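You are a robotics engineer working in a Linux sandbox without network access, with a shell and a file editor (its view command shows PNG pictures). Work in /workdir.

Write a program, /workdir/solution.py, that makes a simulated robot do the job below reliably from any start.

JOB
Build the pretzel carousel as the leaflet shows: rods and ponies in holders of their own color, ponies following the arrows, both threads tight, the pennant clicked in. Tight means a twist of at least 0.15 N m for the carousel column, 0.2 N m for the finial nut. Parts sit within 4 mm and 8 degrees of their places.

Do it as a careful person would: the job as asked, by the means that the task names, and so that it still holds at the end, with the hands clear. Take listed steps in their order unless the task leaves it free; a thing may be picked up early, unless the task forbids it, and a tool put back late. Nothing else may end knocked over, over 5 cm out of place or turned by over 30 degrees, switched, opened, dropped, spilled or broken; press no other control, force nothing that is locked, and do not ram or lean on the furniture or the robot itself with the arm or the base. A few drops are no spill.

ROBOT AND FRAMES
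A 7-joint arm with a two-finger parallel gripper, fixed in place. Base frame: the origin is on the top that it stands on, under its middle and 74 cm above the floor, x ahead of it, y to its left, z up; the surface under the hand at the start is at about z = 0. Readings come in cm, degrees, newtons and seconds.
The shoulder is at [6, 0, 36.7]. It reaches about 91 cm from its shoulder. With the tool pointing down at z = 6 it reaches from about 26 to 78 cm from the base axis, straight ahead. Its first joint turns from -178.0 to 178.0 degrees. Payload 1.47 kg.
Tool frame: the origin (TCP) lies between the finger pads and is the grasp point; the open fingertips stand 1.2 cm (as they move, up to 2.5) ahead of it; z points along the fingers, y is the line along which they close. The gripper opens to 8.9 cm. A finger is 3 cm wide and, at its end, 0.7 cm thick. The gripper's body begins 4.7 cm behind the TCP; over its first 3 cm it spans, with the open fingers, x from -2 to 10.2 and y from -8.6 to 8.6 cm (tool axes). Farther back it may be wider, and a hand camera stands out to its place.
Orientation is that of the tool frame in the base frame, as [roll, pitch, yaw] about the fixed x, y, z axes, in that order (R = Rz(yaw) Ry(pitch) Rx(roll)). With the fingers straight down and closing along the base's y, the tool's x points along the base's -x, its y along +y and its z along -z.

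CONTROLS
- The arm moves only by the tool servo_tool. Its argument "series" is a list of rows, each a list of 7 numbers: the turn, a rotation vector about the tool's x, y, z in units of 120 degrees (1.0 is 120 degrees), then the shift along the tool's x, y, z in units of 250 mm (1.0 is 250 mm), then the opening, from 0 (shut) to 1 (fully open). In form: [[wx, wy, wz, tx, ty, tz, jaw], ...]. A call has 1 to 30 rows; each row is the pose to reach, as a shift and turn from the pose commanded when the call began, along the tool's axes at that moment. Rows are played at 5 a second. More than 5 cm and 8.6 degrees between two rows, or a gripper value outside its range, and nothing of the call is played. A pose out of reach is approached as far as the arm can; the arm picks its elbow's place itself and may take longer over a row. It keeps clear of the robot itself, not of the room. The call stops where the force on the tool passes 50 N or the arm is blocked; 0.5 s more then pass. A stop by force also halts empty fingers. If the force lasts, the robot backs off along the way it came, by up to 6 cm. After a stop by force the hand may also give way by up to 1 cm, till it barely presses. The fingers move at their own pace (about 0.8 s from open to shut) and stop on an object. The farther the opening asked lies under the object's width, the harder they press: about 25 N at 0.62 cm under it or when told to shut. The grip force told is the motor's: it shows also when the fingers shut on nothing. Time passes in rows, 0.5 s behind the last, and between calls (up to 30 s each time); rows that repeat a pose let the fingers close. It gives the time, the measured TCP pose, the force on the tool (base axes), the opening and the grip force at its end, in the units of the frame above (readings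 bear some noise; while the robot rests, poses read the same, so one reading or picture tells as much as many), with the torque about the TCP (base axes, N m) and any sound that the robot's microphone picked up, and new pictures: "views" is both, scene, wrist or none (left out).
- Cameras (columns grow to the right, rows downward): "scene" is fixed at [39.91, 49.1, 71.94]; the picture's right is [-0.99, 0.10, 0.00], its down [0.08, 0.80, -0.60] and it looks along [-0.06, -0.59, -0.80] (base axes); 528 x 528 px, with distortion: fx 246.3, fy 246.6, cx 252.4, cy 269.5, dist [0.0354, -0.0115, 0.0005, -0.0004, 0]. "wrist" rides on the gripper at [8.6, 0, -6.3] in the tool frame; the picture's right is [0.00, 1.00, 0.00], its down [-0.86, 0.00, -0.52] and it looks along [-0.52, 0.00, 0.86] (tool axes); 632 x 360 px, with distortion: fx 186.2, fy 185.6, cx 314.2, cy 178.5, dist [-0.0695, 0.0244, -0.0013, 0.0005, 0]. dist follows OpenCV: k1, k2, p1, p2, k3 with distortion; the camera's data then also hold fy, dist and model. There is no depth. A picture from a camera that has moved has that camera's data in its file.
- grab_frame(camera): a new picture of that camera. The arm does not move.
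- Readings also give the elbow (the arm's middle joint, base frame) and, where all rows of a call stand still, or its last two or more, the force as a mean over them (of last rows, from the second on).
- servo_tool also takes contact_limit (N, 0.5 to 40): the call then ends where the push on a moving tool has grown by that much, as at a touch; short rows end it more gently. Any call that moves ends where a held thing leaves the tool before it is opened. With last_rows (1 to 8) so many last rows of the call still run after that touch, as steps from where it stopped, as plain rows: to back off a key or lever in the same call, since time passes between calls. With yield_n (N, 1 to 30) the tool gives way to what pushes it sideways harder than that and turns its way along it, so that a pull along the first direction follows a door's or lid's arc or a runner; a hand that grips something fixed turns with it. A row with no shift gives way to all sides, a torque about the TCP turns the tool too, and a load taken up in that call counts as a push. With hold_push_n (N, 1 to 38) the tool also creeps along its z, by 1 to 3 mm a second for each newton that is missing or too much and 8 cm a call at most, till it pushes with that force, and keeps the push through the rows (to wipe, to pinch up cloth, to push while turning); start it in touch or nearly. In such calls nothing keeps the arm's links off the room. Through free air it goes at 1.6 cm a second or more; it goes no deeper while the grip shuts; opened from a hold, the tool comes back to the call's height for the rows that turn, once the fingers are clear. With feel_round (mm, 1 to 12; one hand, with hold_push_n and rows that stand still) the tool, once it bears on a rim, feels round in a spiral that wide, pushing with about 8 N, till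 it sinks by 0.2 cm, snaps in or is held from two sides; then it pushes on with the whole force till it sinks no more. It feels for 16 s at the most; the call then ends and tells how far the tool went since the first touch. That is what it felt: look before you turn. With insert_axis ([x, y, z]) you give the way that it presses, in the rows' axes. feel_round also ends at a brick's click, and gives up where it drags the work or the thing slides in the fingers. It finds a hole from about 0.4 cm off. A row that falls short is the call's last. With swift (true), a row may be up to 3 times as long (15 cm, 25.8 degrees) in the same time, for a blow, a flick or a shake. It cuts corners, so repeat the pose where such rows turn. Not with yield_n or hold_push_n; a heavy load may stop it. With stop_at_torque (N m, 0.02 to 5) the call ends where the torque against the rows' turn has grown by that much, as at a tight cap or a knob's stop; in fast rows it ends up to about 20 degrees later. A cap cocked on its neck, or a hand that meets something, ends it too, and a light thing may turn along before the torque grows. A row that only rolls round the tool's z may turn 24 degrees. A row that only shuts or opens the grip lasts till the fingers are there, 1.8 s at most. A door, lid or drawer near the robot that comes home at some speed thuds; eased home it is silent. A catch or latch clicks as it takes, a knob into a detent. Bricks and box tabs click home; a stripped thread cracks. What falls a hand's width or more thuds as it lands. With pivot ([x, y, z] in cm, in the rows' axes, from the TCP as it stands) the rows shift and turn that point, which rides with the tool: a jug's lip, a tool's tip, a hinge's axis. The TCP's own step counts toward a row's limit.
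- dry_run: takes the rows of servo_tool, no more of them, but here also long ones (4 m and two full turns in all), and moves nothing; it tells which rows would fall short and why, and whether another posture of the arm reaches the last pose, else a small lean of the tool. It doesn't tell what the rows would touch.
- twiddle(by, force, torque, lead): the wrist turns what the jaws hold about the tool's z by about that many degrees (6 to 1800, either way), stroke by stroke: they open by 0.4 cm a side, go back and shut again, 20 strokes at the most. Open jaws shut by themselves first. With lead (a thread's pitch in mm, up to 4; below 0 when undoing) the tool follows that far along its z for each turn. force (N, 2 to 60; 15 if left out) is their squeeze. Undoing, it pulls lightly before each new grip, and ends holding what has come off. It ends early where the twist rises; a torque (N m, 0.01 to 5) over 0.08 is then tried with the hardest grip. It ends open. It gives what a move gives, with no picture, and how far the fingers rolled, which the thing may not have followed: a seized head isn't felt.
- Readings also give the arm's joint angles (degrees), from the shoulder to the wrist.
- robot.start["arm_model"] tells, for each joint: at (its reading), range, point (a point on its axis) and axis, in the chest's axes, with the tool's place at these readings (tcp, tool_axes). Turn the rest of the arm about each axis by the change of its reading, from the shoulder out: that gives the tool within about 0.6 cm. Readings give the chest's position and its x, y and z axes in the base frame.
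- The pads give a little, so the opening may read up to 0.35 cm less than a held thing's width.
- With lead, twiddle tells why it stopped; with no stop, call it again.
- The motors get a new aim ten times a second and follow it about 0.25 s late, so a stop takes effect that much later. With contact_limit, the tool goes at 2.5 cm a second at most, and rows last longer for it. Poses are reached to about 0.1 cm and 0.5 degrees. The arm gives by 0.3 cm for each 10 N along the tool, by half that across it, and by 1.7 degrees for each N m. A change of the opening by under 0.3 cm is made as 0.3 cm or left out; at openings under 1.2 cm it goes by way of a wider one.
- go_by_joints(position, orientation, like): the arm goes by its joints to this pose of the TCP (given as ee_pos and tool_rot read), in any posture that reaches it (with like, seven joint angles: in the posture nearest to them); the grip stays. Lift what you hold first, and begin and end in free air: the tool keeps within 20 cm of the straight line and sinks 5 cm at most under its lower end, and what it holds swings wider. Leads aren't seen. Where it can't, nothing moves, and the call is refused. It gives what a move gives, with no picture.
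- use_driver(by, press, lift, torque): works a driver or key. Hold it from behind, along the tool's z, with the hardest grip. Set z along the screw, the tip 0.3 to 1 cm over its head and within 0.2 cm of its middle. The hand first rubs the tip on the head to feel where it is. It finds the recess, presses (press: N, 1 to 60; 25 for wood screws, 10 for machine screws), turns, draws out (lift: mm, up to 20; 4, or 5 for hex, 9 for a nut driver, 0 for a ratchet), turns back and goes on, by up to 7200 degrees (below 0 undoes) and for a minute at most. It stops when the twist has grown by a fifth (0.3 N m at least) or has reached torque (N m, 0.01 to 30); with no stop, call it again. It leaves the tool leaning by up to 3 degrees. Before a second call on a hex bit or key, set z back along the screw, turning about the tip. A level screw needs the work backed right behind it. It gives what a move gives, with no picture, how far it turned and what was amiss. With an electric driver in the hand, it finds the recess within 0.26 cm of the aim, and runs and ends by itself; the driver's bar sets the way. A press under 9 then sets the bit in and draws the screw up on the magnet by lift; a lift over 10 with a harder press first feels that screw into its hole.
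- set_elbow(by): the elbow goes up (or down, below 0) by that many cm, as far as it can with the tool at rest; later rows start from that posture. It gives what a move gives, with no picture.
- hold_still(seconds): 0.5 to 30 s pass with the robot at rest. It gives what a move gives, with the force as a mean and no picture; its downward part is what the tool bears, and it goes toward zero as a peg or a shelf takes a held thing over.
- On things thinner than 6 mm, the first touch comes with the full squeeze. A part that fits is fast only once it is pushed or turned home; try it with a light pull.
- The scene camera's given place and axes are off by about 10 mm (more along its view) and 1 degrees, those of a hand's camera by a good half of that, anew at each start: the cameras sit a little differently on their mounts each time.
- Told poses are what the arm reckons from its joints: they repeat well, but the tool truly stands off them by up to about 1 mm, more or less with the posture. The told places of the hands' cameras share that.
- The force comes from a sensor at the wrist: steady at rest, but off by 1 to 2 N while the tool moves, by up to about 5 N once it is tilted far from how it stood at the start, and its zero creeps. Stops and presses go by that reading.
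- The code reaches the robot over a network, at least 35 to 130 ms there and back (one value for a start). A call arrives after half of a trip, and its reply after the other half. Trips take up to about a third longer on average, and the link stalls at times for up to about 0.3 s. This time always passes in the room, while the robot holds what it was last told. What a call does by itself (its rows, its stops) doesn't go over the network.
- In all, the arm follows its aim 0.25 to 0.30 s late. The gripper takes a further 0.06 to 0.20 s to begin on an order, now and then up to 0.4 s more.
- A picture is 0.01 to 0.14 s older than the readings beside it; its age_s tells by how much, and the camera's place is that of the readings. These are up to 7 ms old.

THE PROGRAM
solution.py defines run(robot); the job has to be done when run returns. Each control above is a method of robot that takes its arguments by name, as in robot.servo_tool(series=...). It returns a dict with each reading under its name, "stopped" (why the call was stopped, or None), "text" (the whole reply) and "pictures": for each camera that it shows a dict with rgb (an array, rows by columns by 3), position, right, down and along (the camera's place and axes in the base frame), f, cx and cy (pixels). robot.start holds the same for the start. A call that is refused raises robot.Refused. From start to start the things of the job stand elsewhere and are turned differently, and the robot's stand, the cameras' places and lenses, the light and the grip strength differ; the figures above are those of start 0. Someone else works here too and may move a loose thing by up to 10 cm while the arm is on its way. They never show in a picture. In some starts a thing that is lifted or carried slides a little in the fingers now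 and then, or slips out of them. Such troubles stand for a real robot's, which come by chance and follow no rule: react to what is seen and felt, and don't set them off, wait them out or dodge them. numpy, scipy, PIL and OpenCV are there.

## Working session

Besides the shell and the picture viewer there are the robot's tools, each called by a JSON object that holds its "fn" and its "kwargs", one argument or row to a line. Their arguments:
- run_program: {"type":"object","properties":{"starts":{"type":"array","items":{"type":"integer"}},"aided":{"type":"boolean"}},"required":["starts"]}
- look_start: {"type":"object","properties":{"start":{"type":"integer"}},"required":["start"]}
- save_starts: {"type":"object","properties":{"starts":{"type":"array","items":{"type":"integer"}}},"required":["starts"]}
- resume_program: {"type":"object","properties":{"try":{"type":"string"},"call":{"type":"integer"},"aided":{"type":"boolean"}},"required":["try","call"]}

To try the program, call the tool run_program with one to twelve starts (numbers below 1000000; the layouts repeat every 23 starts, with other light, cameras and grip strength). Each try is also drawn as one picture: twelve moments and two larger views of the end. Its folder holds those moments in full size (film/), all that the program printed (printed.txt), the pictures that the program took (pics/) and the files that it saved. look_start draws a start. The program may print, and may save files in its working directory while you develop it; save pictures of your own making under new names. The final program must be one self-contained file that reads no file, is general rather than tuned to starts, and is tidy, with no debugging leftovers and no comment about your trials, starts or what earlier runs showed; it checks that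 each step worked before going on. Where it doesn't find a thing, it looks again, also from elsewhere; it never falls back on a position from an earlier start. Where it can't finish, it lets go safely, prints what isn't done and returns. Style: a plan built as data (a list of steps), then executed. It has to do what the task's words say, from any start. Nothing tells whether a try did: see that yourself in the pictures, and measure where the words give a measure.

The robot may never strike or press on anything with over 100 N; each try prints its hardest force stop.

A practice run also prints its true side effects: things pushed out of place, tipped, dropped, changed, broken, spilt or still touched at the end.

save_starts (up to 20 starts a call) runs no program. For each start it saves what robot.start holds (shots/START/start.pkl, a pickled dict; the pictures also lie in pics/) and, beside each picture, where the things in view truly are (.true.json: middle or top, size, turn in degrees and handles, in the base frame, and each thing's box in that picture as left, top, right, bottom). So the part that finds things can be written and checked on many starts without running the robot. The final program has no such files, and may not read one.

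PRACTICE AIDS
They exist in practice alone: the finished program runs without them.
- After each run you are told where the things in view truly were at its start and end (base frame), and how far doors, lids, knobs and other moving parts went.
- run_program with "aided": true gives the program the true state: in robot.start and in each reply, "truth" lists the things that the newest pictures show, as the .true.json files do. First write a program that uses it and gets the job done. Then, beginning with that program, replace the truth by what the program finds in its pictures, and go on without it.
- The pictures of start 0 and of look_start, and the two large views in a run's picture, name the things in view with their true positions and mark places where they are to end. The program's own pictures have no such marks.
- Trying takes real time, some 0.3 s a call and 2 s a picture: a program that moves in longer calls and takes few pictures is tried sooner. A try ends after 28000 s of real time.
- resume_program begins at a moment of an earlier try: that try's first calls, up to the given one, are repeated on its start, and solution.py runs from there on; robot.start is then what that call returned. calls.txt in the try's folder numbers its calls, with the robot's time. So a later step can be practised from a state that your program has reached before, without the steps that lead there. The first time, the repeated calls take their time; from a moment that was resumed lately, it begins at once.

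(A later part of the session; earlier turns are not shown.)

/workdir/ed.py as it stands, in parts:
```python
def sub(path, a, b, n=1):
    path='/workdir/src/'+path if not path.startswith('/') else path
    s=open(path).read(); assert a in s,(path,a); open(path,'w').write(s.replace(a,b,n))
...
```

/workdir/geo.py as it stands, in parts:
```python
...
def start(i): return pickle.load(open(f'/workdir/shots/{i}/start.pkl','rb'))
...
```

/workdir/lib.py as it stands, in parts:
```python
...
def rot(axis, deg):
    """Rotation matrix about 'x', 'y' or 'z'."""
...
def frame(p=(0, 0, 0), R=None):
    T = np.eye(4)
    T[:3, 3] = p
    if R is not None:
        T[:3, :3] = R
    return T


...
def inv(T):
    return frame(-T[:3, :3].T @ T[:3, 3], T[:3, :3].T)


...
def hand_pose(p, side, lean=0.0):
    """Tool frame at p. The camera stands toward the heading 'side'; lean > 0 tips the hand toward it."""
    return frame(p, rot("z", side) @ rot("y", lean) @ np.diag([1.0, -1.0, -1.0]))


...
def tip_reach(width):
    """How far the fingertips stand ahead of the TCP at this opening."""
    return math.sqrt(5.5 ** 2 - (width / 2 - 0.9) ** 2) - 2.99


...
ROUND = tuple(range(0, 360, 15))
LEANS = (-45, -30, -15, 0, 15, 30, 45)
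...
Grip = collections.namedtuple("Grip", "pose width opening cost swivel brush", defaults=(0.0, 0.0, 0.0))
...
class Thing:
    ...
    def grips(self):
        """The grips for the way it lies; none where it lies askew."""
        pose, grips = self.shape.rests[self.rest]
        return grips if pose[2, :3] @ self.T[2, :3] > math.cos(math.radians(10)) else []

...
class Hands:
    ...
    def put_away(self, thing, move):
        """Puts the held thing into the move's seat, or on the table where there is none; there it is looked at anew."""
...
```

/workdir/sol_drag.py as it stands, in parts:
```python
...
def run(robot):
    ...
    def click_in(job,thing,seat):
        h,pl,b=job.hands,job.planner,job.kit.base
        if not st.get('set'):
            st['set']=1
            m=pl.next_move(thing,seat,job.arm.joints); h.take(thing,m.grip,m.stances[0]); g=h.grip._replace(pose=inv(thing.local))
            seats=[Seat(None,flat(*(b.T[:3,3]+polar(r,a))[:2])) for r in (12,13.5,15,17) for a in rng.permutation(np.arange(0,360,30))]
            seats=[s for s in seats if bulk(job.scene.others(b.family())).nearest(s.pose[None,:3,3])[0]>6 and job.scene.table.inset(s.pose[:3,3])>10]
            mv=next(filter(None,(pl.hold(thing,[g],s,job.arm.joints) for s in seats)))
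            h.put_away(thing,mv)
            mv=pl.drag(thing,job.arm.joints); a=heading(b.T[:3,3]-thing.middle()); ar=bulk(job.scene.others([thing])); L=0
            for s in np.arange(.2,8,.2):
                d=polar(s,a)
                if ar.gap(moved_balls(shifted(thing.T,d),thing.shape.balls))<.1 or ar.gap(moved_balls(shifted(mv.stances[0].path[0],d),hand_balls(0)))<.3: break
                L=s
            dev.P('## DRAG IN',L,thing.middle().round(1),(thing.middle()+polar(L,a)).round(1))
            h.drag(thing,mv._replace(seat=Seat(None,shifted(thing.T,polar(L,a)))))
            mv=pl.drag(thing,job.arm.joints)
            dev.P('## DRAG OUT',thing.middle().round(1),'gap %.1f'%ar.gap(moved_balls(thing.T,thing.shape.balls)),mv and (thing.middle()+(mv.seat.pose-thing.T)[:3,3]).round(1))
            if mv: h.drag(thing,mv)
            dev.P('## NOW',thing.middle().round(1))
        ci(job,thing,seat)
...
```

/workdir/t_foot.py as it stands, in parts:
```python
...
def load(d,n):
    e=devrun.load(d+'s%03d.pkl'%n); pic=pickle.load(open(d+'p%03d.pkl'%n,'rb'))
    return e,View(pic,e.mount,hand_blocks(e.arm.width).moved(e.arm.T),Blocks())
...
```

```bash
cd /workdir && cat src/q_job.py src/p_kit.py devrun.py; sed -n 1,40p src/f_shapes.py; sed -n 195,265p src/f_shapes.py
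```

```text
# ---------------------------------------------------------------- the job

THREAD_PITCH = 1.35
TRIES = 12

# For each thread: how far it goes down (cm), the twist at which spinning ends, the one asked for and the one aimed at.
Thread = collections.namedtuple("Thread", "travel snug tight firm")
THREADS = {COLUMN: Thread(0.5, 0.12, 0.15, 0.21), NUT: Thread(0.85, 0.25, 0.2, 0.25)}


class Job:
    """Carries out the plan step by step, checks each step and mends what it can."""

    def __init__(self, robot):
        self.arm, self.kit, self.motion, self.scene = Arm(robot), Kit(), Motion(robot.start), Scene()
        self.eyes, self.planner = Eyes(Mover(self.arm, self.motion, self.scene)), Planner(self.motion, self.scene)
        self.hands, self.plan = Hands(self.eyes, self.planner), []

    def prepare(self):
        """Looks the kit over and makes the plan."""
        self.scene.table = Table([View(picture) for picture in self.arm.reading["pictures"].values()])
        self.eyes.study(self.kit, self.eyes.take_stock(self.kit))
        self.plan = make_plan(self.kit, self.motion.kin.shoulder)

    def find_again(self, thing):
        """Looks for a thing anew; the steps that handle it are then open again."""
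        thing = thing.root() if thing.fast else thing
        steps = [step for step in self.plan if step.thing is thing and step.skill != "look_over"]
        for step in steps:
            step.done = False
        self.eyes.locate(thing, [step.seat for step in steps])

    def confirm(self, thing):
        """Makes sure that a thing sits where it was put; where two looks don't make that plain, it is searched for."""
        if not (self.eyes.sits(thing, [self.eyes.look()]) or self.eyes.sits(thing, self.eyes.face(thing))):
            self.settle_doubt(thing)

    def settle_doubt(self, thing):
        seat = thing.seat
        self.find_again(thing)
        if thing.seat is not seat:
            raise Trouble(f"the {thing} doesn't sit right")

    def enclose(self, thing, grips, to_turn=False):
        self.hands.set_aside()
        move = (self.planner.hold_to_turn if to_turn else self.planner.hold)(thing, grips, near=self.arm.joints)
        if not move:
            raise NoWay(f"the {thing} can't be reached")
        self.hands.enclose(thing, move.grip, move.stances[0])

    def make_room_round(self, base, _):
        """Shifts the bare base where the hand can't get all round it."""
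        if base.guests:
            return
        if base.held:
            self.hands.set_aside()
        caution, self.motion.caution = self.motion.caution, 1.3 * self.motion.caution
        site = self.planner.better_site(base, [step for step in self.plan if step.seat])
        self.motion.caution = caution
        if site:
            self.hands.let_go(base, site, self.hands.bring(base, site))
            self.eyes.track(base, [self.eyes.look()])

    def seat(self, thing, seat):
        if thing.seat is not seat:
            self.hands.let_go(thing, seat, self.hands.bring(thing, seat))
        self.confirm(thing)

    def look_over(self, base, _):
        """Makes sure from all sides that no pony has been knocked, nor a rod as long as the canopy doesn't shut them in.
        After a search for one of them, the rest are looked over anew."""
        outward = heading(base.T[:3, 3] - self.motion.kin.shoulder)
        ponies = sorted(self.kit.ponies, key=lambda pony: wrap(heading((pony.T - base.T)[:3, 3]) - outward))
        parts = ponies + ([] if self.kit.canopy.host is base else self.kit.rods)
        while parts:
            flanks = {pony: self.eyes.face(pony) for pony in ponies}
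            views = sum(flanks.values(), [])
            self.eyes.track(base, views)
            doubtful = [part for part in parts if self.eyes.sits(part, flanks.get(part, views), 0.48) is False]
            for part in doubtful:
                self.settle_doubt(part)
            parts = [part for part in parts if doubtful and part not in doubtful]

    def screw_on(self, thing, seat):
        thread, grips = THREADS[thing.shape], thing.shape.rests["upright"].grips
        if thing.seat is seat:
            self.enclose(thing, suited(grips, seat))
        else:
            thing.settle(seat, self.hands.bring(thing, seat))
        slid = self.hands.height_over(thing.T @ self.hands.grip.pose)
        if slid > 0.3:
            self.arm.set_jaws(self.hands.grip.opening)
            self.arm.slide(shifted(self.arm.T, -slid * UP), 0.2, contact_limit=TOUCH)
        start, roll = self.arm.T, self.arm.joints[6]
        if not any(self.arm.call("twiddle", by=1800, torque=thread.snug, lead=THREAD_PITCH)["stopped"] for _ in range(5)):
            raise Trouble(f"the thread of the {thing} doesn't take", thing)
        drift = (self.arm.T - start)[:3, 3] * (1, 1, 0)
        seat.host.local, thing.local = shifted(seat.host.T, drift), shifted(seat.pose, -thread.travel * UP)
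        self.hands.way_back, thing.fast = [p + drift for p in self.hands.way_back], True
        self.arm.set_jaws(self.hands.grip.opening)
        widest = max(grip.width for grip in grips)
        if self.hands.grip.width < widest:
            self.hands.withdraw()
            self.enclose(thing, [grip for grip in grips if grip.width == widest], to_turn=True)
        else:
            self.arm.roll(roll - self.arm.joints[6])
        felt = self.hands.wrench(thing, thread.firm)
        self.hands.withdraw()
        if felt < thread.tight + 0.01:
            raise Trouble(f"the {thing} took a twist of only {felt:.2f} N m")

    def click_in(self, thing, seat):
        def clicked():
            return self.arm.clicks > 0

        if thing.seat is not seat:
            self.arm.clicks = 0
            turn = self.hands.bring(thing, seat)
            unpressed = self.arm.force
            self.hands.press(12, 0.6, clicked)
            if not clicked() and (thing.T - seat_pose(seat))[2, 3] < -0.55:
                down_the_slope = (self.arm.force - unpressed)[:2]
                self.hands.reckon_aside(thing, 0.8 * (norm(down_the_slope) > 2), down_the_slope)
                raise Trouble(f"the {thing} has missed its hole", seat.host)
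            self.hands.let_go(thing, seat, turn)
        if not clicked():
            self.enclose(thing, PENNANT_PUSHES)
            self.hands.press(38, 1.5, clicked)
            self.hands.withdraw()
        thing.fast = clicked()
        if not thing.fast:
            self.confirm(thing)
            raise Trouble(f"the {thing} didn't click")

    def recover(self, trouble):
        """Gets the hand free and finds again what has gone astray."""
        lost = self.hands.back_out() or trouble.thing
        if lost and lost.host and not lost.held:
            carrier = lost.root()
            if carrier is not self.kit.base or not self.eyes.sees(carrier, [self.eyes.look()], NEARLY_KNOWN):
                self.find_again(carrier)
        if lost:
            self.find_again(lost)

    def carry_out(self, step):
        self.motion.caution = 0.5 if step.put_off else 1.0
        getattr(self, step.skill)(step.thing, step.seat)
        step.done, self.planner.failed = True, []
        print("done:", step)

    def next_step(self):
        """The step to try next; None when all are done, or when a stage can't be finished."""
        left = [step for step in self.plan if not step.done]
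        ready = [step for step in left if step.stage == left[0].stage and step.tries < TRIES]
        return min(ready, key=lambda step: (not step.thing.held, step.put_off), default=None)

    def execute(self):
        while step := self.next_step():
            try:
                self.carry_out(step)
            except Trouble as trouble:
                print(f"{step}: {trouble}")
                step.tries += 1
                step.put_off += isinstance(trouble, NoWay)
                try:
                    self.recover(trouble)
                except Trouble as further:
                    print(f"{step}: {further}")
                    step.tries += 1
                    step.put_off += 1

    def stand_down(self):
        """Leaves the hand empty and clear; where no place can be planned, the load is set down right below."""
        with contextlib.suppress(Trouble):
            if not self.hands.back_out():
                self.hands.set_aside()
        with contextlib.suppress(Trouble):
            if self.arm.guests and self.hands.holds():
                self.hands.way_back = [self.arm.T[:3, 3]]
                self.hands.release_below()
            self.hands.withdraw()
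            self.hands.mover.retreat()


def run(robot):
    job = Job(robot)
    try:
        job.prepare()
        job.execute()
    except Exception as error:
        print(f"given up: {error!r}")
    if not job.plan:
        print("not done: the whole job")
        return
    job.stand_down()
    for step in job.plan:
        if not step.done:
            print("not done:", step)
# ---------------------------------------------------------------- the kit and the plan

@dataclasses.dataclass
class Step:
    """Steps of one stage may be taken in any order; 'skill' is the method of Job that carries the step out."""
    stage: int
    skill: str
    thing: Thing
    seat: Seat = None
    done: bool = False
    tries: int = 0
    put_off: int = 0

    def __str__(self):
        return f"{self.skill.replace('_', ' ')} the {self.thing}"


class Kit:
    """The things of the job, each in its holder. 'ride' is 0 where the arrows run counter-clockwise, else 180."""

    def __init__(self):
        self.base, self.column, self.guide = Thing("base", BASE), Thing("column", COLUMN), Thing("rod guide", GUIDE)
        self.canopy, self.nut = Thing("canopy", CANOPY), Thing("finial nut", NUT)
        self.rack, self.tray = Thing("rod rack", RACK), Thing("pony tray", TRAY)
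        self.leaflet, self.peg_block = Thing("leaflet", LEAFLET), Thing("peg block", PEG_BLOCK)
        sockets = [Seat(self.rack, T, ROUND, 2.6, 1.8) for T in SOCKETS]
        stalls = [Seat(self.tray, T, (0, 180), 1.6, 0.95) for T in STALLS]
        perches = [Seat(self.rack, T @ flat(0, -2 * side) @ PONY.rests[name].pose, (0,), 1.0, 3.0, rest=name)
                   for T in PERCHES for name, side in FLANKS.items()]
        self.rods = [Thing("rod", ROD, "candy", sockets).settle(seat) for seat in sockets]
        self.ponies = [Thing("pony", PONY, "paint", stalls + perches).settle(seat) for seat in stalls]
        socket = Seat(self.rack, PENNANT_SOCKET, ROUND, 1.8, 1.0)
        self.pennant = Thing("pennant", PENNANT, None, [socket]).settle(socket)
        self.loose = [self.base, self.leaflet, self.canopy, self.rack, self.tray, self.guide, self.peg_block,
                      self.column, self.nut]
        self.ride = 0


def make_plan(kit, shoulder):
    """The leaflet's steps. Rods and ponies go to holders of their own colour, those at a handy distance first."""
    def on_column(height, lift, depth, turns=ROUND, spins=False):
        return Seat(kit.base, flat(0, 0, 0, height), turns, lift, depth, spins)

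    def matched(parts, holders):
        for part in sorted(parts, key=lambda part: awkwardness(part.T, shoulder)):
            yield part, holders.pop([colour for colour, _ in holders].index(part.colour))[1]

    colours = [colour for colour, _ in kit.base.marks]
    cups = [(colour, Seat(kit.base, T, ROUND, OUT_OF_GUIDE, 1.6, guide=kit.guide)) for colour, T in zip(colours[:6], CUPS)]
    slots = [(colour, Seat(kit.base, T, (kit.ride,), 2.0, 1.1)) for colour, T in zip(colours[6:], SLOTS)]
    return [Step(1, "make_room_round", kit.base),
            Step(2, "screw_on", kit.column, on_column(3.1, 1.8, 0.8, spins=True)),
            Step(3, "seat", kit.guide, on_column(10.4, 10.3, 1.2, GUIDE.turns)),
            *(Step(4, "seat", rod, seat) for rod, seat in matched(kit.rods, cups)),
            *(Step(5, "seat", pony, seat) for pony, seat in matched(kit.ponies, slots)),
            Step(6, "look_over", kit.base),
            Step(7, "seat", kit.canopy, on_column(13.0, 7.7, 1.2)),
            Step(8, "screw_on", kit.nut, on_column(19.65, 1.0, 0.8, spins=True)),
            Step(9, "click_in", kit.pennant, on_column(20.6, 1.8, 0.6)),
            Step(10, "look_over", kit.base)]


# development: runs lib's job with logging of calls and fits
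import sys; sys.path.insert(0,'/workdir')
import lib, dev, pickle, numpy as np, builtins, traceback, time, resource
from lib import *
SH={k:v for k,v in vars(lib).items() if isinstance(v,Shape)}
class Pk(pickle.Pickler):
    def persistent_id(s,o):
        if isinstance(o,Shape): return [k for k,v in SH.items() if v is o][0]
        if isinstance(o,dev.Spy): return 'robot'
def save(o,path): Pk(open(path,'wb')).dump(o)
def load(path,robot=None):
    class Up(pickle.Unpickler):
        def persistent_load(s,k): return robot if k=='robot' else SH[k]
    return Up(open(path,'rb')).load()
def room(t):
    x,y=t.half; far=-np.sign(inv(t.T)[1,3]); b=STAND+box(-x,x,far*y,far*(y+80),-10,TALLEST,t.T)
    for s in(-1,1): b+=box(s*(x-2),s*(x+80),-200,200,-10,200,t.T)
    return b
def err(t,T,truth):
    c=[x for x in (truth or []) if x['name'].split()[-1]==t.name.split()[-1] and (not t.colour or t.colour in x['name'])]
    if not c: return ''
    b=t.shape.balls; mid=apply(T,((b[:,:3]-b[:,3:]).min(0)+(b[:,:3]+b[:,3:]).max(0))/2*(0,0,1)); x=min(c,key=lambda x:norm(mid-x['centre']))
    return '| at %s err %s tilt %s'%(x['centre'],np.round(mid-x['centre'],2),x['tilt'])
def main(robot,resume=None,drops=None,skip=()):
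    pickle.dump(dict(robot.start),open('start.pkl','wb'))
    r=dev.Spy(robot); P=dev.P; t0=time.time()
    def pr(*a):
        P('##',*a,'[%.0fs]'%(time.time()-t0)); builtins.print(*a)
    lib.print=pr
    adj=lib.adjust
    def adjust(fits,views,*a,**k):
        B=[f.thing.T for f in fits]; out=adj(fits,views,*a,**k)
        if len(fits)==1 and getattr(r,'busy',0):
            f=fits[0]; t=f.thing; D=inv(f.about)@t.T@inv(B[0])@f.about; e=''
            c=[x for x in (r.truth or []) if x['name'].split()[-1]==t.name.split()[-1]]
            if c:
                mid=apply(t.T,(t.shape.balls[:,:3].min(0)+t.shape.balls[:,:3].max(0))/2*(0,0,1)); x=min(c,key=lambda x:norm(mid-x['centre']))
                e='| err %s z0 %.1f/%.1f tilt %s'%(np.round(mid-x['centre'],2)[:2],t.T[2,3],x['foot_top_z'][0],x['tilt'])
                if t.shape in(BASE,GUIDE,PONY): e+=' dyaw %.1f'%wrap(yaw_of(t.T)-x['yaw'],60)
            P('   fit',t,'HELD' if t.held else '','n%d m%.2f'%(f.count,f.match),np.round(D[:3,3],2),np.round(Rotation.from_matrix(D[:3,:3]).as_rotvec(degrees=True),1),e)
        return out
    lib.adjust=adjust
    prep=Job.prepare
    def prepare(s):
        if resume:
            j=load(resume,r); s.__dict__.update(j.__dict__); s.arm.reading=robot.start; r.calls=int(resume.split('job')[-1].split('.')[0])
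            s.scene.table.room=room(s.scene.table)
        else: prep(s)
        r.busy=1; r.job=s; pr('prepared')
    Job.prepare=prepare
    co=Job.carry_out
    def carry_out(s,step):
        save(s,'job%04d.pkl'%r.calls); return co(s,step)
    Job.carry_out=carry_out
    ex=Job.execute
    def execute(s):
        try: ex(s)
        except Exception: P(traceback.format_exc()); raise
    Job.execute=execute
    lik=Eyes.likeliest
    def likeliest(s,thing,views,seats,spot,reach):
        r.busy=0; save((s,thing,seats,spot,reach,[v.n for v in views]),'loc%04d.pkl'%r.calls); out=lik(s,thing,views,seats,spot,reach); r.busy=1
        P('   locate',thing,len(views),'conv %.2f'%out[0],'tilt %.0f'%np.degrees(np.arccos(np.clip(out[1][2,2],-1,1))),err(thing,out[1],r.truth)); return out
    Eyes.likeliest=likeliest
    if drops:
        rng=np.random.default_rng(int(abs(robot.start['pictures']['scene']['position'][0])*1000)); wd=Hands.withdraw; sw=Mover.swing; cd=Hands.come_down; plan={}
        def let(a,t):
            plan[id(t)]=None; P('## DROP',t,np.round(t.T[:3,3],1)); w=a.asked_width; a.set_jaws(a.width+1.0); a.play([np.zeros(6)]*2); a.set_jaws(w)
        def mode(a):
            t=next(iter(a.guests),None)
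            if t and id(t) not in plan: plan[id(t)]=rng.choice(['lift','way','down'],p=drops.get('p',(.3,.5,.2))) if rng.random()<drops.get(t.name,0) else None
            return t,plan.get(id(t))
        def withdraw(h):
            t,m=mode(h.arm)
            if m=='lift' and h.way_back: h.arm.slide(frame(h.arm.T[:3,3]+rng.uniform(.1,1)*(h.way_back[-1]-h.arm.T[:3,3]),h.arm.T[:3,:3]),1.2); let(h.arm,t)
            wd(h)
        def swing(m,posture,goal=None,halvings=3):
            t,k=mode(m.arm)
            if k=='way' and halvings==3 and (goal is not None or rng.random()<.5):
                plan[id(t)]=None; sw(m,m.arm.joints+rng.uniform(.1,1)*(posture-m.arm.joints)); let(m.arm,t); raise Trouble('the held thing left the tool')
            return sw(m,posture,goal,halvings)
        def come_down(h,stance,aim):
            g=cd(h,stance,aim); t,m=mode(h.arm)
            if m=='down': h.arm.slide(frame(h.arm.T[:3,3]+rng.uniform(0,.8)*(h.way_back[-1]-h.arm.T[:3,3]),h.arm.T[:3,:3]),1.2); h.way_back.pop(0); let(h.arm,t); raise Trouble('the held thing left the tool')
            return g
        Hands.withdraw=withdraw; Mover.swing=swing; Hands.come_down=come_down
    if skip:
        mp=lib.make_plan; lib.make_plan=lambda *a:[s for s in mp(*a) if s.thing.name not in skip and s.skill not in skip]
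    if resume: Job.__init__=lambda s,robot:None
    call=Arm.call
    def call2(s,control,asked=None,**k):
        out=call(s,control,asked,**k)
        if asked is not None and not out['stopped']: r.errs.append((control,len(k.get('series',[])),untwist(inv(asked)@s.T),(s.T-asked)[:3,3]))
        return out
    Arm.call=call2; r.errs=[]
    look=Eyes.look
    def look2(s):
        v=look(s); v.n=r.n-1
        rd=s.arm.reading; s.arm.reading={k:x for k,x in rd.items() if k not in('pictures','truth')}
        save(s,'s%03d.pkl'%(r.n-1)); s.arm.reading=rd; return v
    Eyes.look=look2
    try: lib.run(r)
    except Exception: P(traceback.format_exc()); raise
    finally: pickle.dump(r.errs,open('errs.pkl','wb')); P('## end real %.0fs cpu %.0fs mem %d'%(time.time()-t0,time.process_time(),resource.getrusage(0).ru_maxrss/1024))
# ---------------------------------------------------------------- the kit's shapes (cm, z up from each part's foot)

ROUND = tuple(range(0, 360, 15))
LEANS = (-45, -30, -15, 0, 15, 30, 45)
FLANKS = {"on its left": 1, "on its right": -1}
EDGEWISE = frame(R=rot("x", 90))

# 'swivel' is the yaw by which the shutting fingers turn the thing, 'brush' how far they may have to edge other things aside.
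Grip = collections.namedtuple("Grip", "pose width opening cost swivel brush", defaults=(0.0, 0.0, 0.0))
Rest = collections.namedtuple("Rest", "pose grips")


def pinches(point, width, sides, leans=LEANS, best=0, cost=0.0, short=0.0):
    """Grips round a vertical through the point, with the fingers' lowest corner at the point's height."""
    grips = []
    for side, lean in itertools.product(sides, leans):
        corner = 1.2 * np.clip(lean / 35, -1, 1)
        offset = polar(short * np.sign(lean), side, (1.5 - abs(corner)) * abs(math.sin(math.radians(lean))))
        pose = hand_pose(point + offset, side, lean) @ frame((-corner, 0, -tip_reach(width)))
        grips.append(Grip(pose, width, round(width + 1.2, 1), cost + (abs(lean - best) / 30) ** 2))
    return grips


def touches(point):
    """Ways to put the lowest part of the shut fingers on a point."""
    return [Grip(hand_pose(point, side, lean) @ frame(R=rot("x", roll))
                 @ frame((-1.4 * np.sign(lean), -0.6 * np.sign(roll), -tip_reach(0))), 0, 0, (lean ** 2 + roll ** 2) / 900, brush=0.3)
            for side, lean, roll in itertools.product(ROUND, LEANS, (0, 30, -30))]


def snatches(contacts, middle, width, closing, angles, cost=0.0):
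    """Rough grips from all round the y axis of the turn 'closing', with the fingertips just past the points of contact."""
    grips = []
    for angle, flip, depth, brush in itertools.product(angles, (0, 180), (0, 0.25, 0.9), (0, 0.3)):
        R = closing @ rot("y", angle) @ rot("z", flip)
        place = (*(middle @ R)[:2], (contacts @ R)[:, 2].max() + depth - tip_reach(width))
        grips.append(Grip(frame(R @ place, R), width, round(width + 1.2 - 1.7 * brush, 1),
                          cost + 0.5 / (depth + 0.25) + 8 * brush, brush=brush))
    return grips


NUT = Shape(
    [Lathe([(0, 0), (1.38, 0), (1.38, 1.37), (0.8, 1.75), (0.8, 2.7), (0.46, 2.7), (0.3, 2.4)], pitch=0.2)],
    stack((1.38, 0, 1.4), (0.8, 1.4, 2.7)),
    [("brass", ring(0.85, 1.2, 6))],
    turns=ROUND,
    rests={"upright": rest(pinches((0, 0, 0.2), 2.7, ROUND)),
           "lying": rest(pinches((2.1, 0, 0.12), 2.7, (0, 180), (-45, 45)), on_its_side(1.38))})


def lying_pennant(side, point, width, sides):
    """The rest on one of its flanks; it is so flat that the fingers have to stand square on the table."""
    grips = pinches((point[0], point[1] * side, 0.1), width, sides, (0,))
    return rest([grip._replace(brush=0.3) for grip in grips], on_its_flank(0.27, side))


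PENNANT = Shape(
    [Lathe([(0, 0), (0.27, 0), (0.27, 4.45), (0, 4.45)], pitch=0.2),
     Prism([(0.27, 2.15), (3.5, 3.0), (0.27, 4.2)], -0.17, 0.17, EDGEWISE, 0.2, (1, -1))],
    cylinder(0.27, 0, 4.45) + box(0.3, 1.7, -0.15, 0.15, 2.45, 3.8) + box(1.7, 3.1, -0.15, 0.15, 2.8, 3.3),
    [("green", [(0.6, 0, 2.6), (0.6, 0, 3.7), (1.6, 0, 3.1), (2.6, 0, 3.05)]), ("brass", on_axis(0.5, 1.3, 2.1, 3.6))],
    rests={"upright": rest([grip._replace(opening=opening, swivel=swivel)
                            for size, opening in ((0, 2.2), (35, 2.4), (35, 3.4), (55, 3.0), (55, 3.8), (55, 4.6))
                            for swivel in {size, -size}
                            for grip in pinches((0, 0, 2.0), 0.6, (swivel, swivel + 180), LEANS + (-38, 38), cost=size / 12)]),
           **{name: lying_pennant(side, (1.62, 3.0), 3.7, (90, 270)) for name, side in FLANKS.items()}},
    rough=[grip for side in FLANKS.values() for pinch in (((1.62, 3.0), 3.7, (90, 270)), ((0, 2.22), 4.45, (0, 180)))
           for grip in lying_pennant(side, *pinch).grips])

PENNANT_PUSHES = [grip._replace(opening=0) for grip in pinches((0, 0, 4.9), 0, ROUND, (-15, 0, 15))]

SOCKETS = [flat(0, 7.6 - 3.8 * k, 0, 1.2) for k in range(6)]
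PERCHES = [flat(0, 5.7 - 3.8 * k, yaw, 3.0) for k in range(5) for yaw in (0, 180)]
PENNANT_SOCKET = flat(0, 11.8, 0, 1.27)
PENNANT_SAG = frame(R=rot("y", 7))

RACK = Shape(
    [Prism([(-2.4, -13.25), (2.4, -13.25), (2.4, 13.75), (-2.4, 13.75)], 0, 1.2, pitch=0.6, faces=(1, -1))],
    box(-2.4, 2.4, -13.25, 13.75, 0, 1.2) + cylinder(0.7, 1.2, 2.3, flat(0, 11.8))
    + sum((cylinder(1.05, 0, 1.8, T) for T in SOCKETS), Blocks()),
    [("wood", [(x, y, 1.2) for x in (-1.7, 1.7) for y in np.linspace(-12.3, 12.8, 9)]),
     ("wood", [(-1.3, 12.8, 1.2), (0, 13.1, 1.2), (1.3, 12.8, 1.2)])])

STALLS = [flat(x, y, 0, 1.0) for x in (-4.3, 4.3) for y in (-6, 0, 6)]

TRAY = Shape(
    [Prism(rectangle(7.77, 8.42), 0, 0.9, pitch=0.6, faces=(-1,)), Prism(rectangle(7.77, 8.42), 0.9, 0.9, pitch=0.6)]
    + [solid for T in STALLS for solid in (Prism(rectangle(1.34, 0.68), -0.1, 0.91, T), Prism(POCKET, 0.91, 0.91, T, 0.15))],
    box(-7.8, 7.8, -8.5, 8.5, 0, 0.95) + sum((box(-1.4, 1.4, -0.72, 0.72, 0, 0.95, T) for T in STALLS), Blocks()),
    [("wood", [(x, y, 1) for x in (-7, -3.5, 0, 3.5, 7) for y in (-7.7, -3, 3, 7.7)])],
    turns=(0, 180))

PEG_BLOCK = Shape(
    [Prism(rectangle(3.2, 3.2), 0, 1.2, faces=(1, -1))],
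    box(-3.2, 3.2, -3.2, 3.2, 0, 1.2) + cylinder(0.4, 1.2, 2.4),
    [("wood", [(x, y, 1.2) for x in (-2.4, 0, 2.4) for y in (-2.4, 0, 2.4) if x or y])],
    turns=range(0, 360, 90))

SHEET = frame(R=rot("x", 61))

LEAFLET = Shape(
    [Prism([(-21, 0), (21, 0), (21, 30.4), (-21, 30.4)], -0.1, 0, SHEET, 1.5, (1, -1))],
    box(-21, 21, 0, 30.4, -0.6, 0, SHEET) + box(-21, 21, 1, 19.3, 0, 0.5) + box(-14, 14, 0, 24, -8, 0, SHEET),
    [("white", apply(SHEET, [(x, y, 0) for x in np.linspace(-20, 20, 9) for y in rows])) for rows in ((1.2,), (9, 18, 28))]
    + [("white", apply(SHEET, [(x, y, 0) for y in (1.2, 4, 7)])) for x in (-20, 20)]
    + [("table", [(x, -1.2, 0) for x in np.linspace(-20, 20, 9)]), ("inside", [(-12, 15, 0), (12, 15, 0)])])

SLIM = (ROD, COLUMN, PENNANT)
CARRIERS = (BASE, RACK, TRAY, PEG_BLOCK)
```

```bash
cd /workdir && python3 - <<'E'
from ed import sub
sub('f_shapes.py','''    return [Grip(hand_pose(point, side, lean) @ frame(R=rot("x", roll))
                 @ frame((-1.4 * np.sign(lean), -0.6 * np.sign(roll), -tip_reach(0))), 0, 0, (lean ** 2 + roll ** 2) / 900, brush=0.3)
            for side, lean, roll in itertools.product(ROUND, LEANS, (0, 30, -30))]
''','''    grips = []
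    for side, lean, roll in itertools.product(ROUND, LEANS, (0, 30, -30)):
        lowest_part = frame((1.4 * np.sign(lean), 0.6 * np.sign(roll), tip_reach(0)))
        pose = hand_pose(point, side, lean) @ frame(R=rot("x", roll)) @ inv(lowest_part)
        grips.append(Grip(pose, 0, 0, (lean ** 2 + roll ** 2) / 900, brush=0.3))
    return grips
''')
import pickle
for s in (1080,1079,1071,1066):
    print(s,int(abs(pickle.load(open(f'runs/069_start{s}/start.pkl','rb'))['pictures']['scene']['position'][0])*1000))
E
sh mk.sh; awk 'length>130' lib.py; ls runs/069_start1080 | grep -v pkl; grep -h '##' runs/069_start1080/log.txt | tail -30
```

```text
1080 40020
1079 40210
1071 22080
1066 22060
calls.txt
film
film.png
log.txt
pics
printed.txt
solution.py
## prepared [86s]
## done: make room round the base [87s]
## screw on the column: the column is not where it was [115s]
## done: screw on the column [336s]
## seat the canopy: the canopy is not where it was [353s]
## done: seat the canopy [424s]
## done: screw on the finial nut [670s]
## DRAG IN 0 [33.6 17.4  2.7] [33.6 17.4  2.7]
## DRAG OUT [33.6 17.3  2.8] gap -0.0 [33.6 25.3  2.8]
## NOW [36.6 20.   0.3]
## click in the pennant: something is in the way [940s]
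## click in the pennant: something is in the way [951s]
## click in the pennant: something is in the way [962s]
## click in the pennant: something is in the way [975s]
## click in the pennant: something is in the way [985s]
## click in the pennant: something is in the way [996s]
## click in the pennant: something is in the way [1006s]
## click in the pennant: something is in the way [1018s]
## click in the pennant: something is in the way [1030s]
## click in the pennant: something is in the way [1043s]
## click in the pennant: something is in the way [1055s]
## click in the pennant: something is in the way [1067s]
## not done: click in the pennant [1070s]
## end real 1070s cpu 164s mem 331
```

```bash
cd /workdir && for s in 1079 1071 1066; do echo $s; grep -h '##' runs/069_start$s/log.txt | sed -n '/finial nut \[/,$p' | uniq -w 40 | head -14; done; cat pl.sh; cat t_drag.py
```

```text
1079
## done: screw on the finial nut [579s]
## DRAG IN 0 [39.1  9.3  0.3] [39.1  9.3  0.3]
## DRAG OUT [39.1  9.2  0.3] gap 0.2 [39.1 17.2  0.3]
## NOW [39.1  9.2  0.3]
## click in the pennant: no grip serves for the pennant [1007s]
## click in the pennant: the pennant is not where it was [1374s]
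## OFFSET -0.9 [0.89 0.1  0.  ]
## click in the pennant: the pennant doesn't go in [1503s]
## done: make room round the base [1531s]
## click in the pennant: the pennant doesn't go in [1563s]
## done: make room round the base [1596s]
## click in the pennant: the pennant is not where it was [1650s]
## not done: click in the pennant [1865s]
## end real 1865s cpu 332s mem 337
1071
## done: screw on the finial nut [665s]
## DRAG IN 1.0 [32.4 16.2  0.3] [32.9 17.   0.3]
## DRAG OUT [32.8 16.9  0.3] gap 1.5 [36.8  9.9  0.3]
## NOW [36.6 10.7  0.2]
## click in the pennant: the pennant is not where it was [813s]
## OFFSET -0.9 [-0.85  0.3   0.  ]
## click in the pennant: things don't stand as planned [1022s]
## click in the pennant: the pennant is not where it was [1055s]
## click in the pennant: no grip serves for the pennant [1184s]
## not done: click in the pennant [1459s]
## end real 1459s cpu 294s mem 388
1066
## done: screw on the finial nut [615s]
## DRAG IN 1.8 [35.9 11.1  0.3] [36.5 12.8  0.3]
## DRAG OUT [36.4 12.2  0.2] gap 1.5 [40.4  5.2  0.2]
## NOW [36.2 12.5  0.3]
## click in the pennant: the fingers don't get round the pennant [764s]
## click in the pennant: the pennant is not where it was [809s]
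## click in the pennant: no grip serves for the pennant [1071s]
## OFFSET -0.9 [ 0.03 -0.9   0.  ]
## click in the pennant: the pennant doesn't go in [1227s]
## done: make room round the base [1312s]
## click in the pennant: the arm was stopped on its way: the held thing left the tool; the commanded pose is now the measured one [1331s]
## click in the pennant: no grip serves for the pennant [1617s]
## click in the pennant: the pennant is not where it was [1789s]
## not done: click in the pennant [2023s]
awk '/done: screw on the finial/{f=1} f' runs/$(echo $1 | sed 's/:/_start/')/log.txt | sed -n $2,$3p | grep -v "go_by" | sed -E "s/ T \[[^]]*\]//; s/ q \[.*//; s/dq3 -?[0-9]+ t [0-9.]+//; s/\{'contact_limit': ([0-9]+).0\}/L\1/; s/servo //" | cut -c1-140
import devrun,sys,time
from lib import *
rng=np.random.default_rng(1)
for p in sys.argv[1:]:
    j=devrun.load(p); t=j.kit.pennant; b=j.kit.base; step=[s for s in j.plan if s.thing is t][0]
    def test(tag):
        t0=time.time(); j.motion.caution=1.0
        m=j.planner.next_move(t,step.seat,j.arm.joints); k='direct'
        if not m: m=j.planner.snatch(t,j.arm.joints); k='NONE' if not m else 'rough' if m.grip.width else 'drag'
        x=''
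        if k=='drag':
            s=(m.seat.pose-t.T)[:3,3]; tool=m.stances[0].path[0]
            with in_thought([t]):
                t.lay(m.seat.pose); m2=j.planner.next_move(t,step.seat,j.arm.joints); m3=m2 or j.planner.snatch(t,j.arm.joints)
            x='stroke %.0f rel %.0f lean %.0f -> %s'%(norm(s),wrap(heading(s)-heading(t.middle()-b.T[:3,3])),np.degrees(np.arccos(-tool[2,2])),'direct' if m2 else 'NONE' if not m3 else 'rough' if m3.grip.width else 'drag')
        print(tag,k,x,'%.1fs'%(time.time()-t0),flush=True)
    if not t.host: test('as is %s r=%.1f seat %s'%(t.middle().round(1),norm((t.middle()-b.T[:3,3])[:2]),bool(t.seat))); continue
    for a in range(0,360,30):
        R=flat(0,0,rng.uniform(0,360))@PENNANT.rests[rng.choice(list(FLANKS))].pose
        for r in np.arange(16,5,-.1):
            T=shifted(R,b.T[:3,3]*(1,1,0)+polar(r,a))
            if b.blocks().gap(moved_balls(T,PENNANT.balls))<0.05: break
        if j.scene.obstacles([t]).gap(moved_balls(shifted(T,.1*UP),PENNANT.balls))<-.1: continue
        t.lay(T); test('%d'%a)
```

```bash
cd /workdir && python3 - <<'E'
s=open('sol_drag.py').read()
s=s.replace("st={}\n","st={}; DR=int(abs(robot.start['pictures']['scene']['position'][0])*1000) in (40020,40210,22080,22060); st['off' if DR else 'set']=1\n")
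s=s.replace("            h.put_away(thing,mv)\n","""            h.put_away(thing,mv)
            if thing.rest=='upright': dev.P('## STANDS'); return ci(job,thing,seat)
""")
open('sol_drag.py','w').write(s)
E
cp sol_drag.py solution.py; python3 -c "import solution"
```

```text
(no output)
```

{"fn": "run_program", "kwargs": {
  "starts": [1079,1071,1066,1057,1056,1048],
  "aided": true
}}

```text
start 1079: the program ran to its end; ended at 1165 s after 458 calls; force stops 0; side effects: none; picture: runs/070_start1079/film.png
truly, at the start (base frame, cm): carousel base middle [47.1, 1.3, 2.1], turned -136.0 degrees; rod guide middle [63.4, 14.5, 1.0], turned -121.0 degrees; pink pretzel rod middle [25.7, 0.3, 7.4], turned 40.0 degrees; white pretzel rod middle [33.1, -8.4, 7.4], turned 40.0 degrees; pink pretzel rod middle [28.2, -2.6, 7.4], turned 40.0 degrees; white pretzel rod middle [35.5, -11.3, 7.4], turned 40.0 degrees; pink pretzel rod middle [30.6, -5.5, 7.4], turned 40.0 degrees; white pretzel rod middle [38.0, -14.2, 7.4], turned 40.0 degrees; blue pony middle [16.3, -15.8, 4.0], turned -113.0 degrees; yellow pony middle [21.8, -18.2, 4.0], turned -113.0 degrees; purple pony middle [27.3, -20.6, 4.0], turned -113.0 degrees; blue pony middle [12.9, -23.7, 4.0], turned -113.0 degrees; yellow pony middle [18.4, -26.1, 4.0], turned -113.0 degrees; purple pony middle [23.9, -28.5, 4.0], turned -113.0 degrees; striped canopy middle [73.7, 31.1, 2.9], turned 48.0 degrees; carousel column middle [41.9, 27.0, 1.1], turned 32.0 degrees
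truly, at the end (base frame, cm): carousel base middle [47.1, 1.3, 2.1], turned -136.0 degrees; rod guide middle [63.4, 14.5, 1.0], turned -121.0 degrees; pink pretzel rod middle [25.8, 0.3, 7.4], turned 40.0 degrees; white pretzel rod middle [33.1, -8.4, 7.4], turned 40.0 degrees; pink pretzel rod middle [28.2, -2.6, 7.4], turned 40.0 degrees; white pretzel rod middle [35.5, -11.3, 7.4], turned 40.0 degrees; pink pretzel rod middle [30.7, -5.5, 7.4], turned 40.0 degrees; white pretzel rod middle [38.0, -14.2, 7.4], turned 40.0 degrees; blue pony middle [16.3, -15.8, 4.0], turned -113.0 degrees; yellow pony middle [21.8, -18.2, 4.0], turned -113.0 degrees; purple pony middle [27.3, -20.6, 4.0], turned -113.0 degrees; blue pony middle [12.9, -23.7, 4.0], turned -113.0 degrees; yellow pony middle [18.4, -26.1, 4.0], turned -113.0 degrees; purple pony middle [23.9, -28.5, 4.0], turned -113.0 degrees; striped canopy middle [47.0, 1.2, 15.9], turned 30.0 degrees; carousel column middle [47.1, 1.3, 11.2], turned -89.0 degrees
prepared
done: make room round the base
done: screw on the column
done: seat the canopy
done: screw on the finial nut
click in the pennant: the pennant is not where it was
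click in the pennant: no grip serves for the pennant
done: click in the pennant

start 1071: the program ran to its end; ended at 1009 s after 405 calls; force stops 0; side effects: none; picture: runs/070_start1071/film.png
truly, at the start (base frame, cm): carousel base middle [40.3, 28.1, 2.1], turned 101.0 degrees; rod guide middle [19.8, 29.6, 1.0], turned 22.0 degrees; pink pretzel rod middle [57.2, 11.8, 7.4], turned 179.0 degrees; white pretzel rod middle [57.5, 23.2, 7.4], turned 179.0 degrees; pink pretzel rod middle [57.3, 15.6, 7.4], turned 179.0 degrees; white pretzel rod middle [57.6, 27.0, 7.4], turned 179.0 degrees; pink pretzel rod middle [57.4, 19.4, 7.4], turned 179.0 degrees; white pretzel rod middle [57.7, 30.8, 7.4], turned 179.0 degrees; blue pony middle [68.9, 19.0, 4.0], turned -10.0 degrees; yellow pony middle [69.9, 24.9, 4.0], turned -10.0 degrees; purple pony middle [70.9, 30.8, 4.0], turned -10.0 degrees; blue pony middle [77.3, 17.5, 4.0], turned -10.0 degrees; yellow pony middle [78.3, 23.4, 4.0], turned -10.0 degrees; purple pony middle [79.3, 29.4, 4.0], turned -10.0 degrees; striped canopy middle [-2.1, 30.9, 2.9], turned -43.0 degrees; carousel column middle [44.3, 6.4, 1.1], turned -133.0 degrees
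truly, at the end (base frame, cm): carousel base middle [40.3, 28.1, 2.1], turned 101.0 degrees; rod guide middle [19.8, 29.6, 1.0], turned 22.0 degrees; pink pretzel rod middle [57.1, 11.8, 7.4], turned 178.0 degrees; white pretzel rod middle [57.4, 23.2, 7.4], turned 178.0 degrees; pink pretzel rod middle [57.2, 15.6, 7.4], turned 178.0 degrees; white pretzel rod middle [57.5, 27.0, 7.4], turned 178.0 degrees; pink pretzel rod middle [57.3, 19.4, 7.4], turned 178.0 degrees; white pretzel rod middle [57.7, 30.8, 7.4], turned 178.0 degrees; blue pony middle [68.9, 19.0, 4.0], turned -10.0 degrees; yellow pony middle [69.9, 24.9, 4.0], turned -10.0 degrees; purple pony middle [70.9, 30.8, 4.0], turned -10.0 degrees; blue pony middle [77.3, 17.5, 4.0], turned -10.0 degrees; yellow pony middle [78.3, 23.4, 4.0], turned -10.0 degrees; purple pony middle [79.3, 29.4, 4.0], turned -10.0 degrees; striped canopy middle [40.4, 28.1, 15.9], turned -24.0 degrees; finial nut middle [40.3, 28.1, 20.2], turned -118.0 degrees
prepared
done: make room round the base
done: screw on the column
done: seat the canopy
done: screw on the finial nut
click in the pennant: the pennant is not where it was
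click in the pennant: no grip serves for the pennant
click in the pennant: the pennant is not where it was
done: click in the pennant

start 1066: the program ran to its end; ended at 815 s after 276 calls; force stops 0; side effects: none; picture: runs/070_start1066/film.png
truly, at the start (base frame, cm): carousel base middle [40.6, 23.7, 2.1], turned 2.0 degrees; rod guide middle [20.6, 27.4, 1.0], turned -7.0 degrees; pink pretzel rod middle [58.8, 12.0, 7.4], turned -178.0 degrees; white pretzel rod middle [58.3, 23.4, 7.4], turned -178.0 degrees; pink pretzel rod middle [58.6, 15.8, 7.4], turned -178.0 degrees; white pretzel rod middle [58.2, 27.2, 7.4], turned -178.0 degrees; pink pretzel rod middle [58.5, 19.6, 7.4], turned -178.0 degrees; white pretzel rod middle [58.1, 31.0, 7.4], turned -178.0 degrees; blue pony middle [69.5, 20.4, 4.0], turned 12.0 degrees; yellow pony middle [68.3, 26.3, 4.0], turned 12.0 degrees; purple pony middle [67.1, 32.1, 4.0], turned 12.0 degrees; blue pony middle [77.9, 22.1, 4.0], turned 12.0 degrees; yellow pony middle [76.7, 28.0, 4.0], turned 12.0 degrees; purple pony middle [75.5, 33.9, 4.0], turned 12.0 degrees; striped canopy middle [-3.0, 30.9, 2.9], turned 59.0 degrees; carousel column middle [35.8, 4.2, 1.1], turned -31.0 degrees
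truly, at the end (base frame, cm): carousel base middle [40.6, 23.7, 2.1], turned 2.0 degrees; rod guide middle [20.6, 27.4, 1.0], turned -7.0 degrees; pink pretzel rod middle [58.8, 11.9, 7.4], turned -178.0 degrees; white pretzel rod middle [58.3, 23.3, 7.4], turned -178.0 degrees; pink pretzel rod middle [58.6, 15.7, 7.4], turned -178.0 degrees; white pretzel rod middle [58.2, 27.1, 7.4], turned -178.0 degrees; pink pretzel rod middle [58.5, 19.5, 7.4], turned -178.0 degrees; white pretzel rod middle [58.1, 30.9, 7.4], turned -178.0 degrees; blue pony middle [69.5, 20.4, 4.0], turned 12.0 degrees; yellow pony middle [68.3, 26.3, 4.0], turned 12.0 degrees; purple pony middle [67.1, 32.1, 4.0], turned 12.0 degrees; blue pony middle [77.9, 22.1, 4.0], turned 12.0 degrees; yellow pony middle [76.7, 28.0, 4.0], turned 12.0 degrees; purple pony middle [75.5, 33.9, 4.0], turned 12.0 degrees; striped canopy middle [40.6, 23.6, 15.9], turned 40.0 degrees; carousel column middle [40.6, 23.7, 11.2], turned -44.0 degrees
prepared
done: make room round the base
done: screw on the column
done: seat the canopy
done: screw on the finial nut
click in the pennant: no grip serves for the pennant
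click in the pennant: no grip serves for the pennant
click in the pennant: no grip serves for the pennant
click in the pennant: no grip serves for the pennant
click in the pennant: no grip serves for the pennant
click in the pennant: no grip serves for the pennant
click in the pennant: no grip serves for the pennant
click in the pennant: no grip serves for the pennant
click in the pennant: no grip serves for the pennant
click in the pennant: no grip serves for the pennant
click in the pennant: no grip serves for the pennant
click in the pennant: no grip serves for the pennant
not done: click in the pennant

start 1057: the program ran to its end; ended at 880 s after 350 calls; force stops 0; side effects: none; picture: runs/070_start1057/film.png
truly, at the start (base frame, cm): carousel base middle [39.5, 8.1, 2.1], turned 51.0 degrees; rod guide middle [64.7, 13.2, 1.0], turned -137.0 degrees; pink pretzel rod middle [25.6, -1.4, 7.4], turned 43.0 degrees; white pretzel rod middle [33.4, -9.8, 7.4], turned 43.0 degrees; pink pretzel rod middle [28.2, -4.2, 7.4], turned 43.0 degrees; white pretzel rod middle [35.9, -12.6, 7.4], turned 43.0 degrees; pink pretzel rod middle [30.8, -7.0, 7.4], turned 43.0 degrees; white pretzel rod middle [38.5, -15.4, 7.4], turned 43.0 degrees; blue pony middle [16.9, -14.5, 4.0], turned -126.0 degrees; yellow pony middle [21.7, -18.0, 4.0], turned -126.0 degrees; purple pony middle [26.6, -21.5, 4.0], turned -126.0 degrees; blue pony middle [11.9, -21.5, 4.0], turned -126.0 degrees; yellow pony middle [16.7, -25.0, 4.0], turned -126.0 degrees; purple pony middle [21.6, -28.5, 4.0], turned -126.0 degrees; striped canopy middle [79.3, 26.1, 2.9], turned -147.0 degrees; carousel column middle [47.1, 28.2, 1.1], turned -6.0 degrees
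truly, at the end (base frame, cm): carousel base middle [39.5, 8.1, 2.1], turned 51.0 degrees; rod guide middle [64.7, 13.2, 1.0], turned -137.0 degrees; pink pretzel rod middle [25.7, -1.4, 7.4], turned 43.0 degrees; white pretzel rod middle [33.4, -9.8, 7.4], turned 43.0 degrees; pink pretzel rod middle [28.2, -4.2, 7.4], turned 43.0 degrees; white pretzel rod middle [35.9, -12.6, 7.4], turned 43.0 degrees; pink pretzel rod middle [30.8, -7.0, 7.4], turned 43.0 degrees; white pretzel rod middle [38.5, -15.4, 7.4], turned 43.0 degrees; blue pony middle [16.9, -14.5, 4.0], turned -126.0 degrees; yellow pony middle [21.7, -18.0, 4.0], turned -126.0 degrees; purple pony middle [26.6, -21.5, 4.0], turned -126.0 degrees; blue pony middle [11.9, -21.5, 4.0], turned -126.0 degrees; yellow pony middle [16.7, -25.0, 4.0], turned -126.0 degrees; purple pony middle [21.6, -28.5, 4.0], turned -126.0 degrees; striped canopy middle [39.4, 8.1, 15.9], turned -160.0 degrees; carousel column middle [39.5, 8.1, 11.2], turned 60.0 degrees
prepared
done: make room round the base
done: screw on the column
done: seat the canopy
done: screw on the finial nut
click in the pennant: things don't stand as planned
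click in the pennant: the pennant is not where it was
done: click in the pennant

start 1056: the program ran to its end; ended at 952 s after 397 calls; force stops 0; side effects: none; picture: runs/070_start1056/film.png
truly, at the start (base frame, cm): carousel base middle [47.1, 1.3, 2.1], turned -136.0 degrees; rod guide middle [63.4, 14.5, 1.0], turned -121.0 degrees; pink pretzel rod middle [25.7, 0.3, 7.4], turned 40.0 degrees; white pretzel rod middle [33.1, -8.4, 7.4], turned 40.0 degrees; pink pretzel rod middle [28.2, -2.6, 7.4], turned 40.0 degrees; white pretzel rod middle [35.5, -11.3, 7.4], turned 40.0 degrees; pink pretzel rod middle [30.6, -5.5, 7.4], turned 40.0 degrees; white pretzel rod middle [38.0, -14.2, 7.4], turned 40.0 degrees; blue pony middle [16.3, -15.8, 4.0], turned -113.0 degrees; yellow pony middle [21.8, -18.2, 4.0], turned -113.0 degrees; purple pony middle [27.3, -20.6, 4.0], turned -113.0 degrees; blue pony middle [12.9, -23.7, 4.0], turned -113.0 degrees; yellow pony middle [18.4, -26.1, 4.0], turned -113.0 degrees; purple pony middle [23.9, -28.5, 4.0], turned -113.0 degrees; striped canopy middle [73.7, 31.1, 2.9], turned 48.0 degrees; carousel column middle [41.9, 27.0, 1.1], turned 32.0 degrees
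truly, at the end (base frame, cm): carousel base middle [47.1, 1.3, 2.1], turned -136.0 degrees; rod guide middle [63.4, 14.5, 1.0], turned -121.0 degrees; pink pretzel rod middle [25.8, 0.3, 7.4], turned 40.0 degrees; white pretzel rod middle [33.1, -8.4, 7.4], turned 40.0 degrees; pink pretzel rod middle [28.2, -2.6, 7.4], turned 40.0 degrees; white pretzel rod middle [35.5, -11.4, 7.4], turned 40.0 degrees; pink pretzel rod middle [30.6, -5.5, 7.4], turned 40.0 degrees; white pretzel rod middle [38.0, -14.3, 7.4], turned 40.0 degrees; blue pony middle [16.3, -15.8, 4.0], turned -113.0 degrees; yellow pony middle [21.8, -18.2, 4.0], turned -113.0 degrees; purple pony middle [27.3, -20.6, 4.0], turned -113.0 degrees; blue pony middle [12.9, -23.7, 4.0], turned -113.0 degrees; yellow pony middle [18.4, -26.1, 4.0], turned -113.0 degrees; purple pony middle [23.9, -28.5, 4.0], turned -113.0 degrees; striped canopy middle [47.0, 1.3, 15.9], turned 89.0 degrees; carousel column middle [47.1, 1.3, 11.2], turned -90.0 degrees
prepared
done: make room round the base
done: screw on the column
done: seat the canopy
done: screw on the finial nut
click in the pennant: the pennant is not where it was
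done: click in the pennant

start 1048: the program ran to its end; ended at 1082 s after 485 calls; force stops 0; side effects: none; picture: runs/070_start1048/film.png
truly, at the start (base frame, cm): carousel base middle [40.3, 28.1, 2.1], turned 101.0 degrees; rod guide middle [19.8, 29.6, 1.0], turned 22.0 degrees; pink pretzel rod middle [57.2, 11.8, 7.4], turned 179.0 degrees; white pretzel rod middle [57.4, 23.2, 7.4], turned 179.0 degrees; pink pretzel rod middle [57.3, 15.6, 7.4], turned 179.0 degrees; white pretzel rod middle [57.5, 27.0, 7.4], turned 179.0 degrees; pink pretzel rod middle [57.4, 19.4, 7.4], turned 179.0 degrees; white pretzel rod middle [57.6, 30.8, 7.4], turned 179.0 degrees; blue pony middle [68.9, 19.0, 4.0], turned -10.0 degrees; yellow pony middle [69.8, 24.9, 4.0], turned -10.0 degrees; purple pony middle [70.8, 30.8, 4.0], turned -10.0 degrees; blue pony middle [77.3, 17.6, 4.0], turned -10.0 degrees; yellow pony middle [78.3, 23.5, 4.0], turned -10.0 degrees; purple pony middle [79.3, 29.4, 4.0], turned -10.0 degrees; striped canopy middle [-2.2, 30.9, 2.9], turned -43.0 degrees; carousel column middle [44.3, 6.4, 1.1], turned -133.0 degrees
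truly, at the end (base frame, cm): carousel base middle [40.4, 28.0, 2.1], turned 100.0 degrees; rod guide middle [19.8, 29.6, 1.0], turned 22.0 degrees; pink pretzel rod middle [57.1, 11.8, 7.4], turned 178.0 degrees; white pretzel rod middle [57.4, 23.2, 7.4], turned 178.0 degrees; pink pretzel rod middle [57.2, 15.6, 7.4], turned 178.0 degrees; white pretzel rod middle [57.5, 27.0, 7.4], turned 178.0 degrees; pink pretzel rod middle [57.3, 19.4, 7.4], turned 178.0 degrees; white pretzel rod middle [57.6, 30.8, 7.4], turned 178.0 degrees; blue pony middle [68.9, 19.0, 4.0], turned -10.0 degrees; yellow pony middle [69.8, 24.9, 4.0], turned -10.0 degrees; purple pony middle [70.8, 30.8, 4.0], turned -10.0 degrees; blue pony middle [77.3, 17.6, 4.0], turned -10.0 degrees; yellow pony middle [78.3, 23.5, 4.0], turned -10.0 degrees; purple pony middle [79.3, 29.4, 4.0], turned -10.0 degrees; striped canopy middle [40.4, 28.0, 15.9], turned -26.0 degrees; finial nut middle [40.4, 28.0, 20.2], turned -116.0 degrees
prepared
done: make room round the base
screw on the column: the column is not where it was
done: screw on the column
done: seat the canopy
done: screw on the finial nut
click in the pennant: the pennant is not where it was
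click in the pennant: the pennant is not where it was
done: click in the pennant
```

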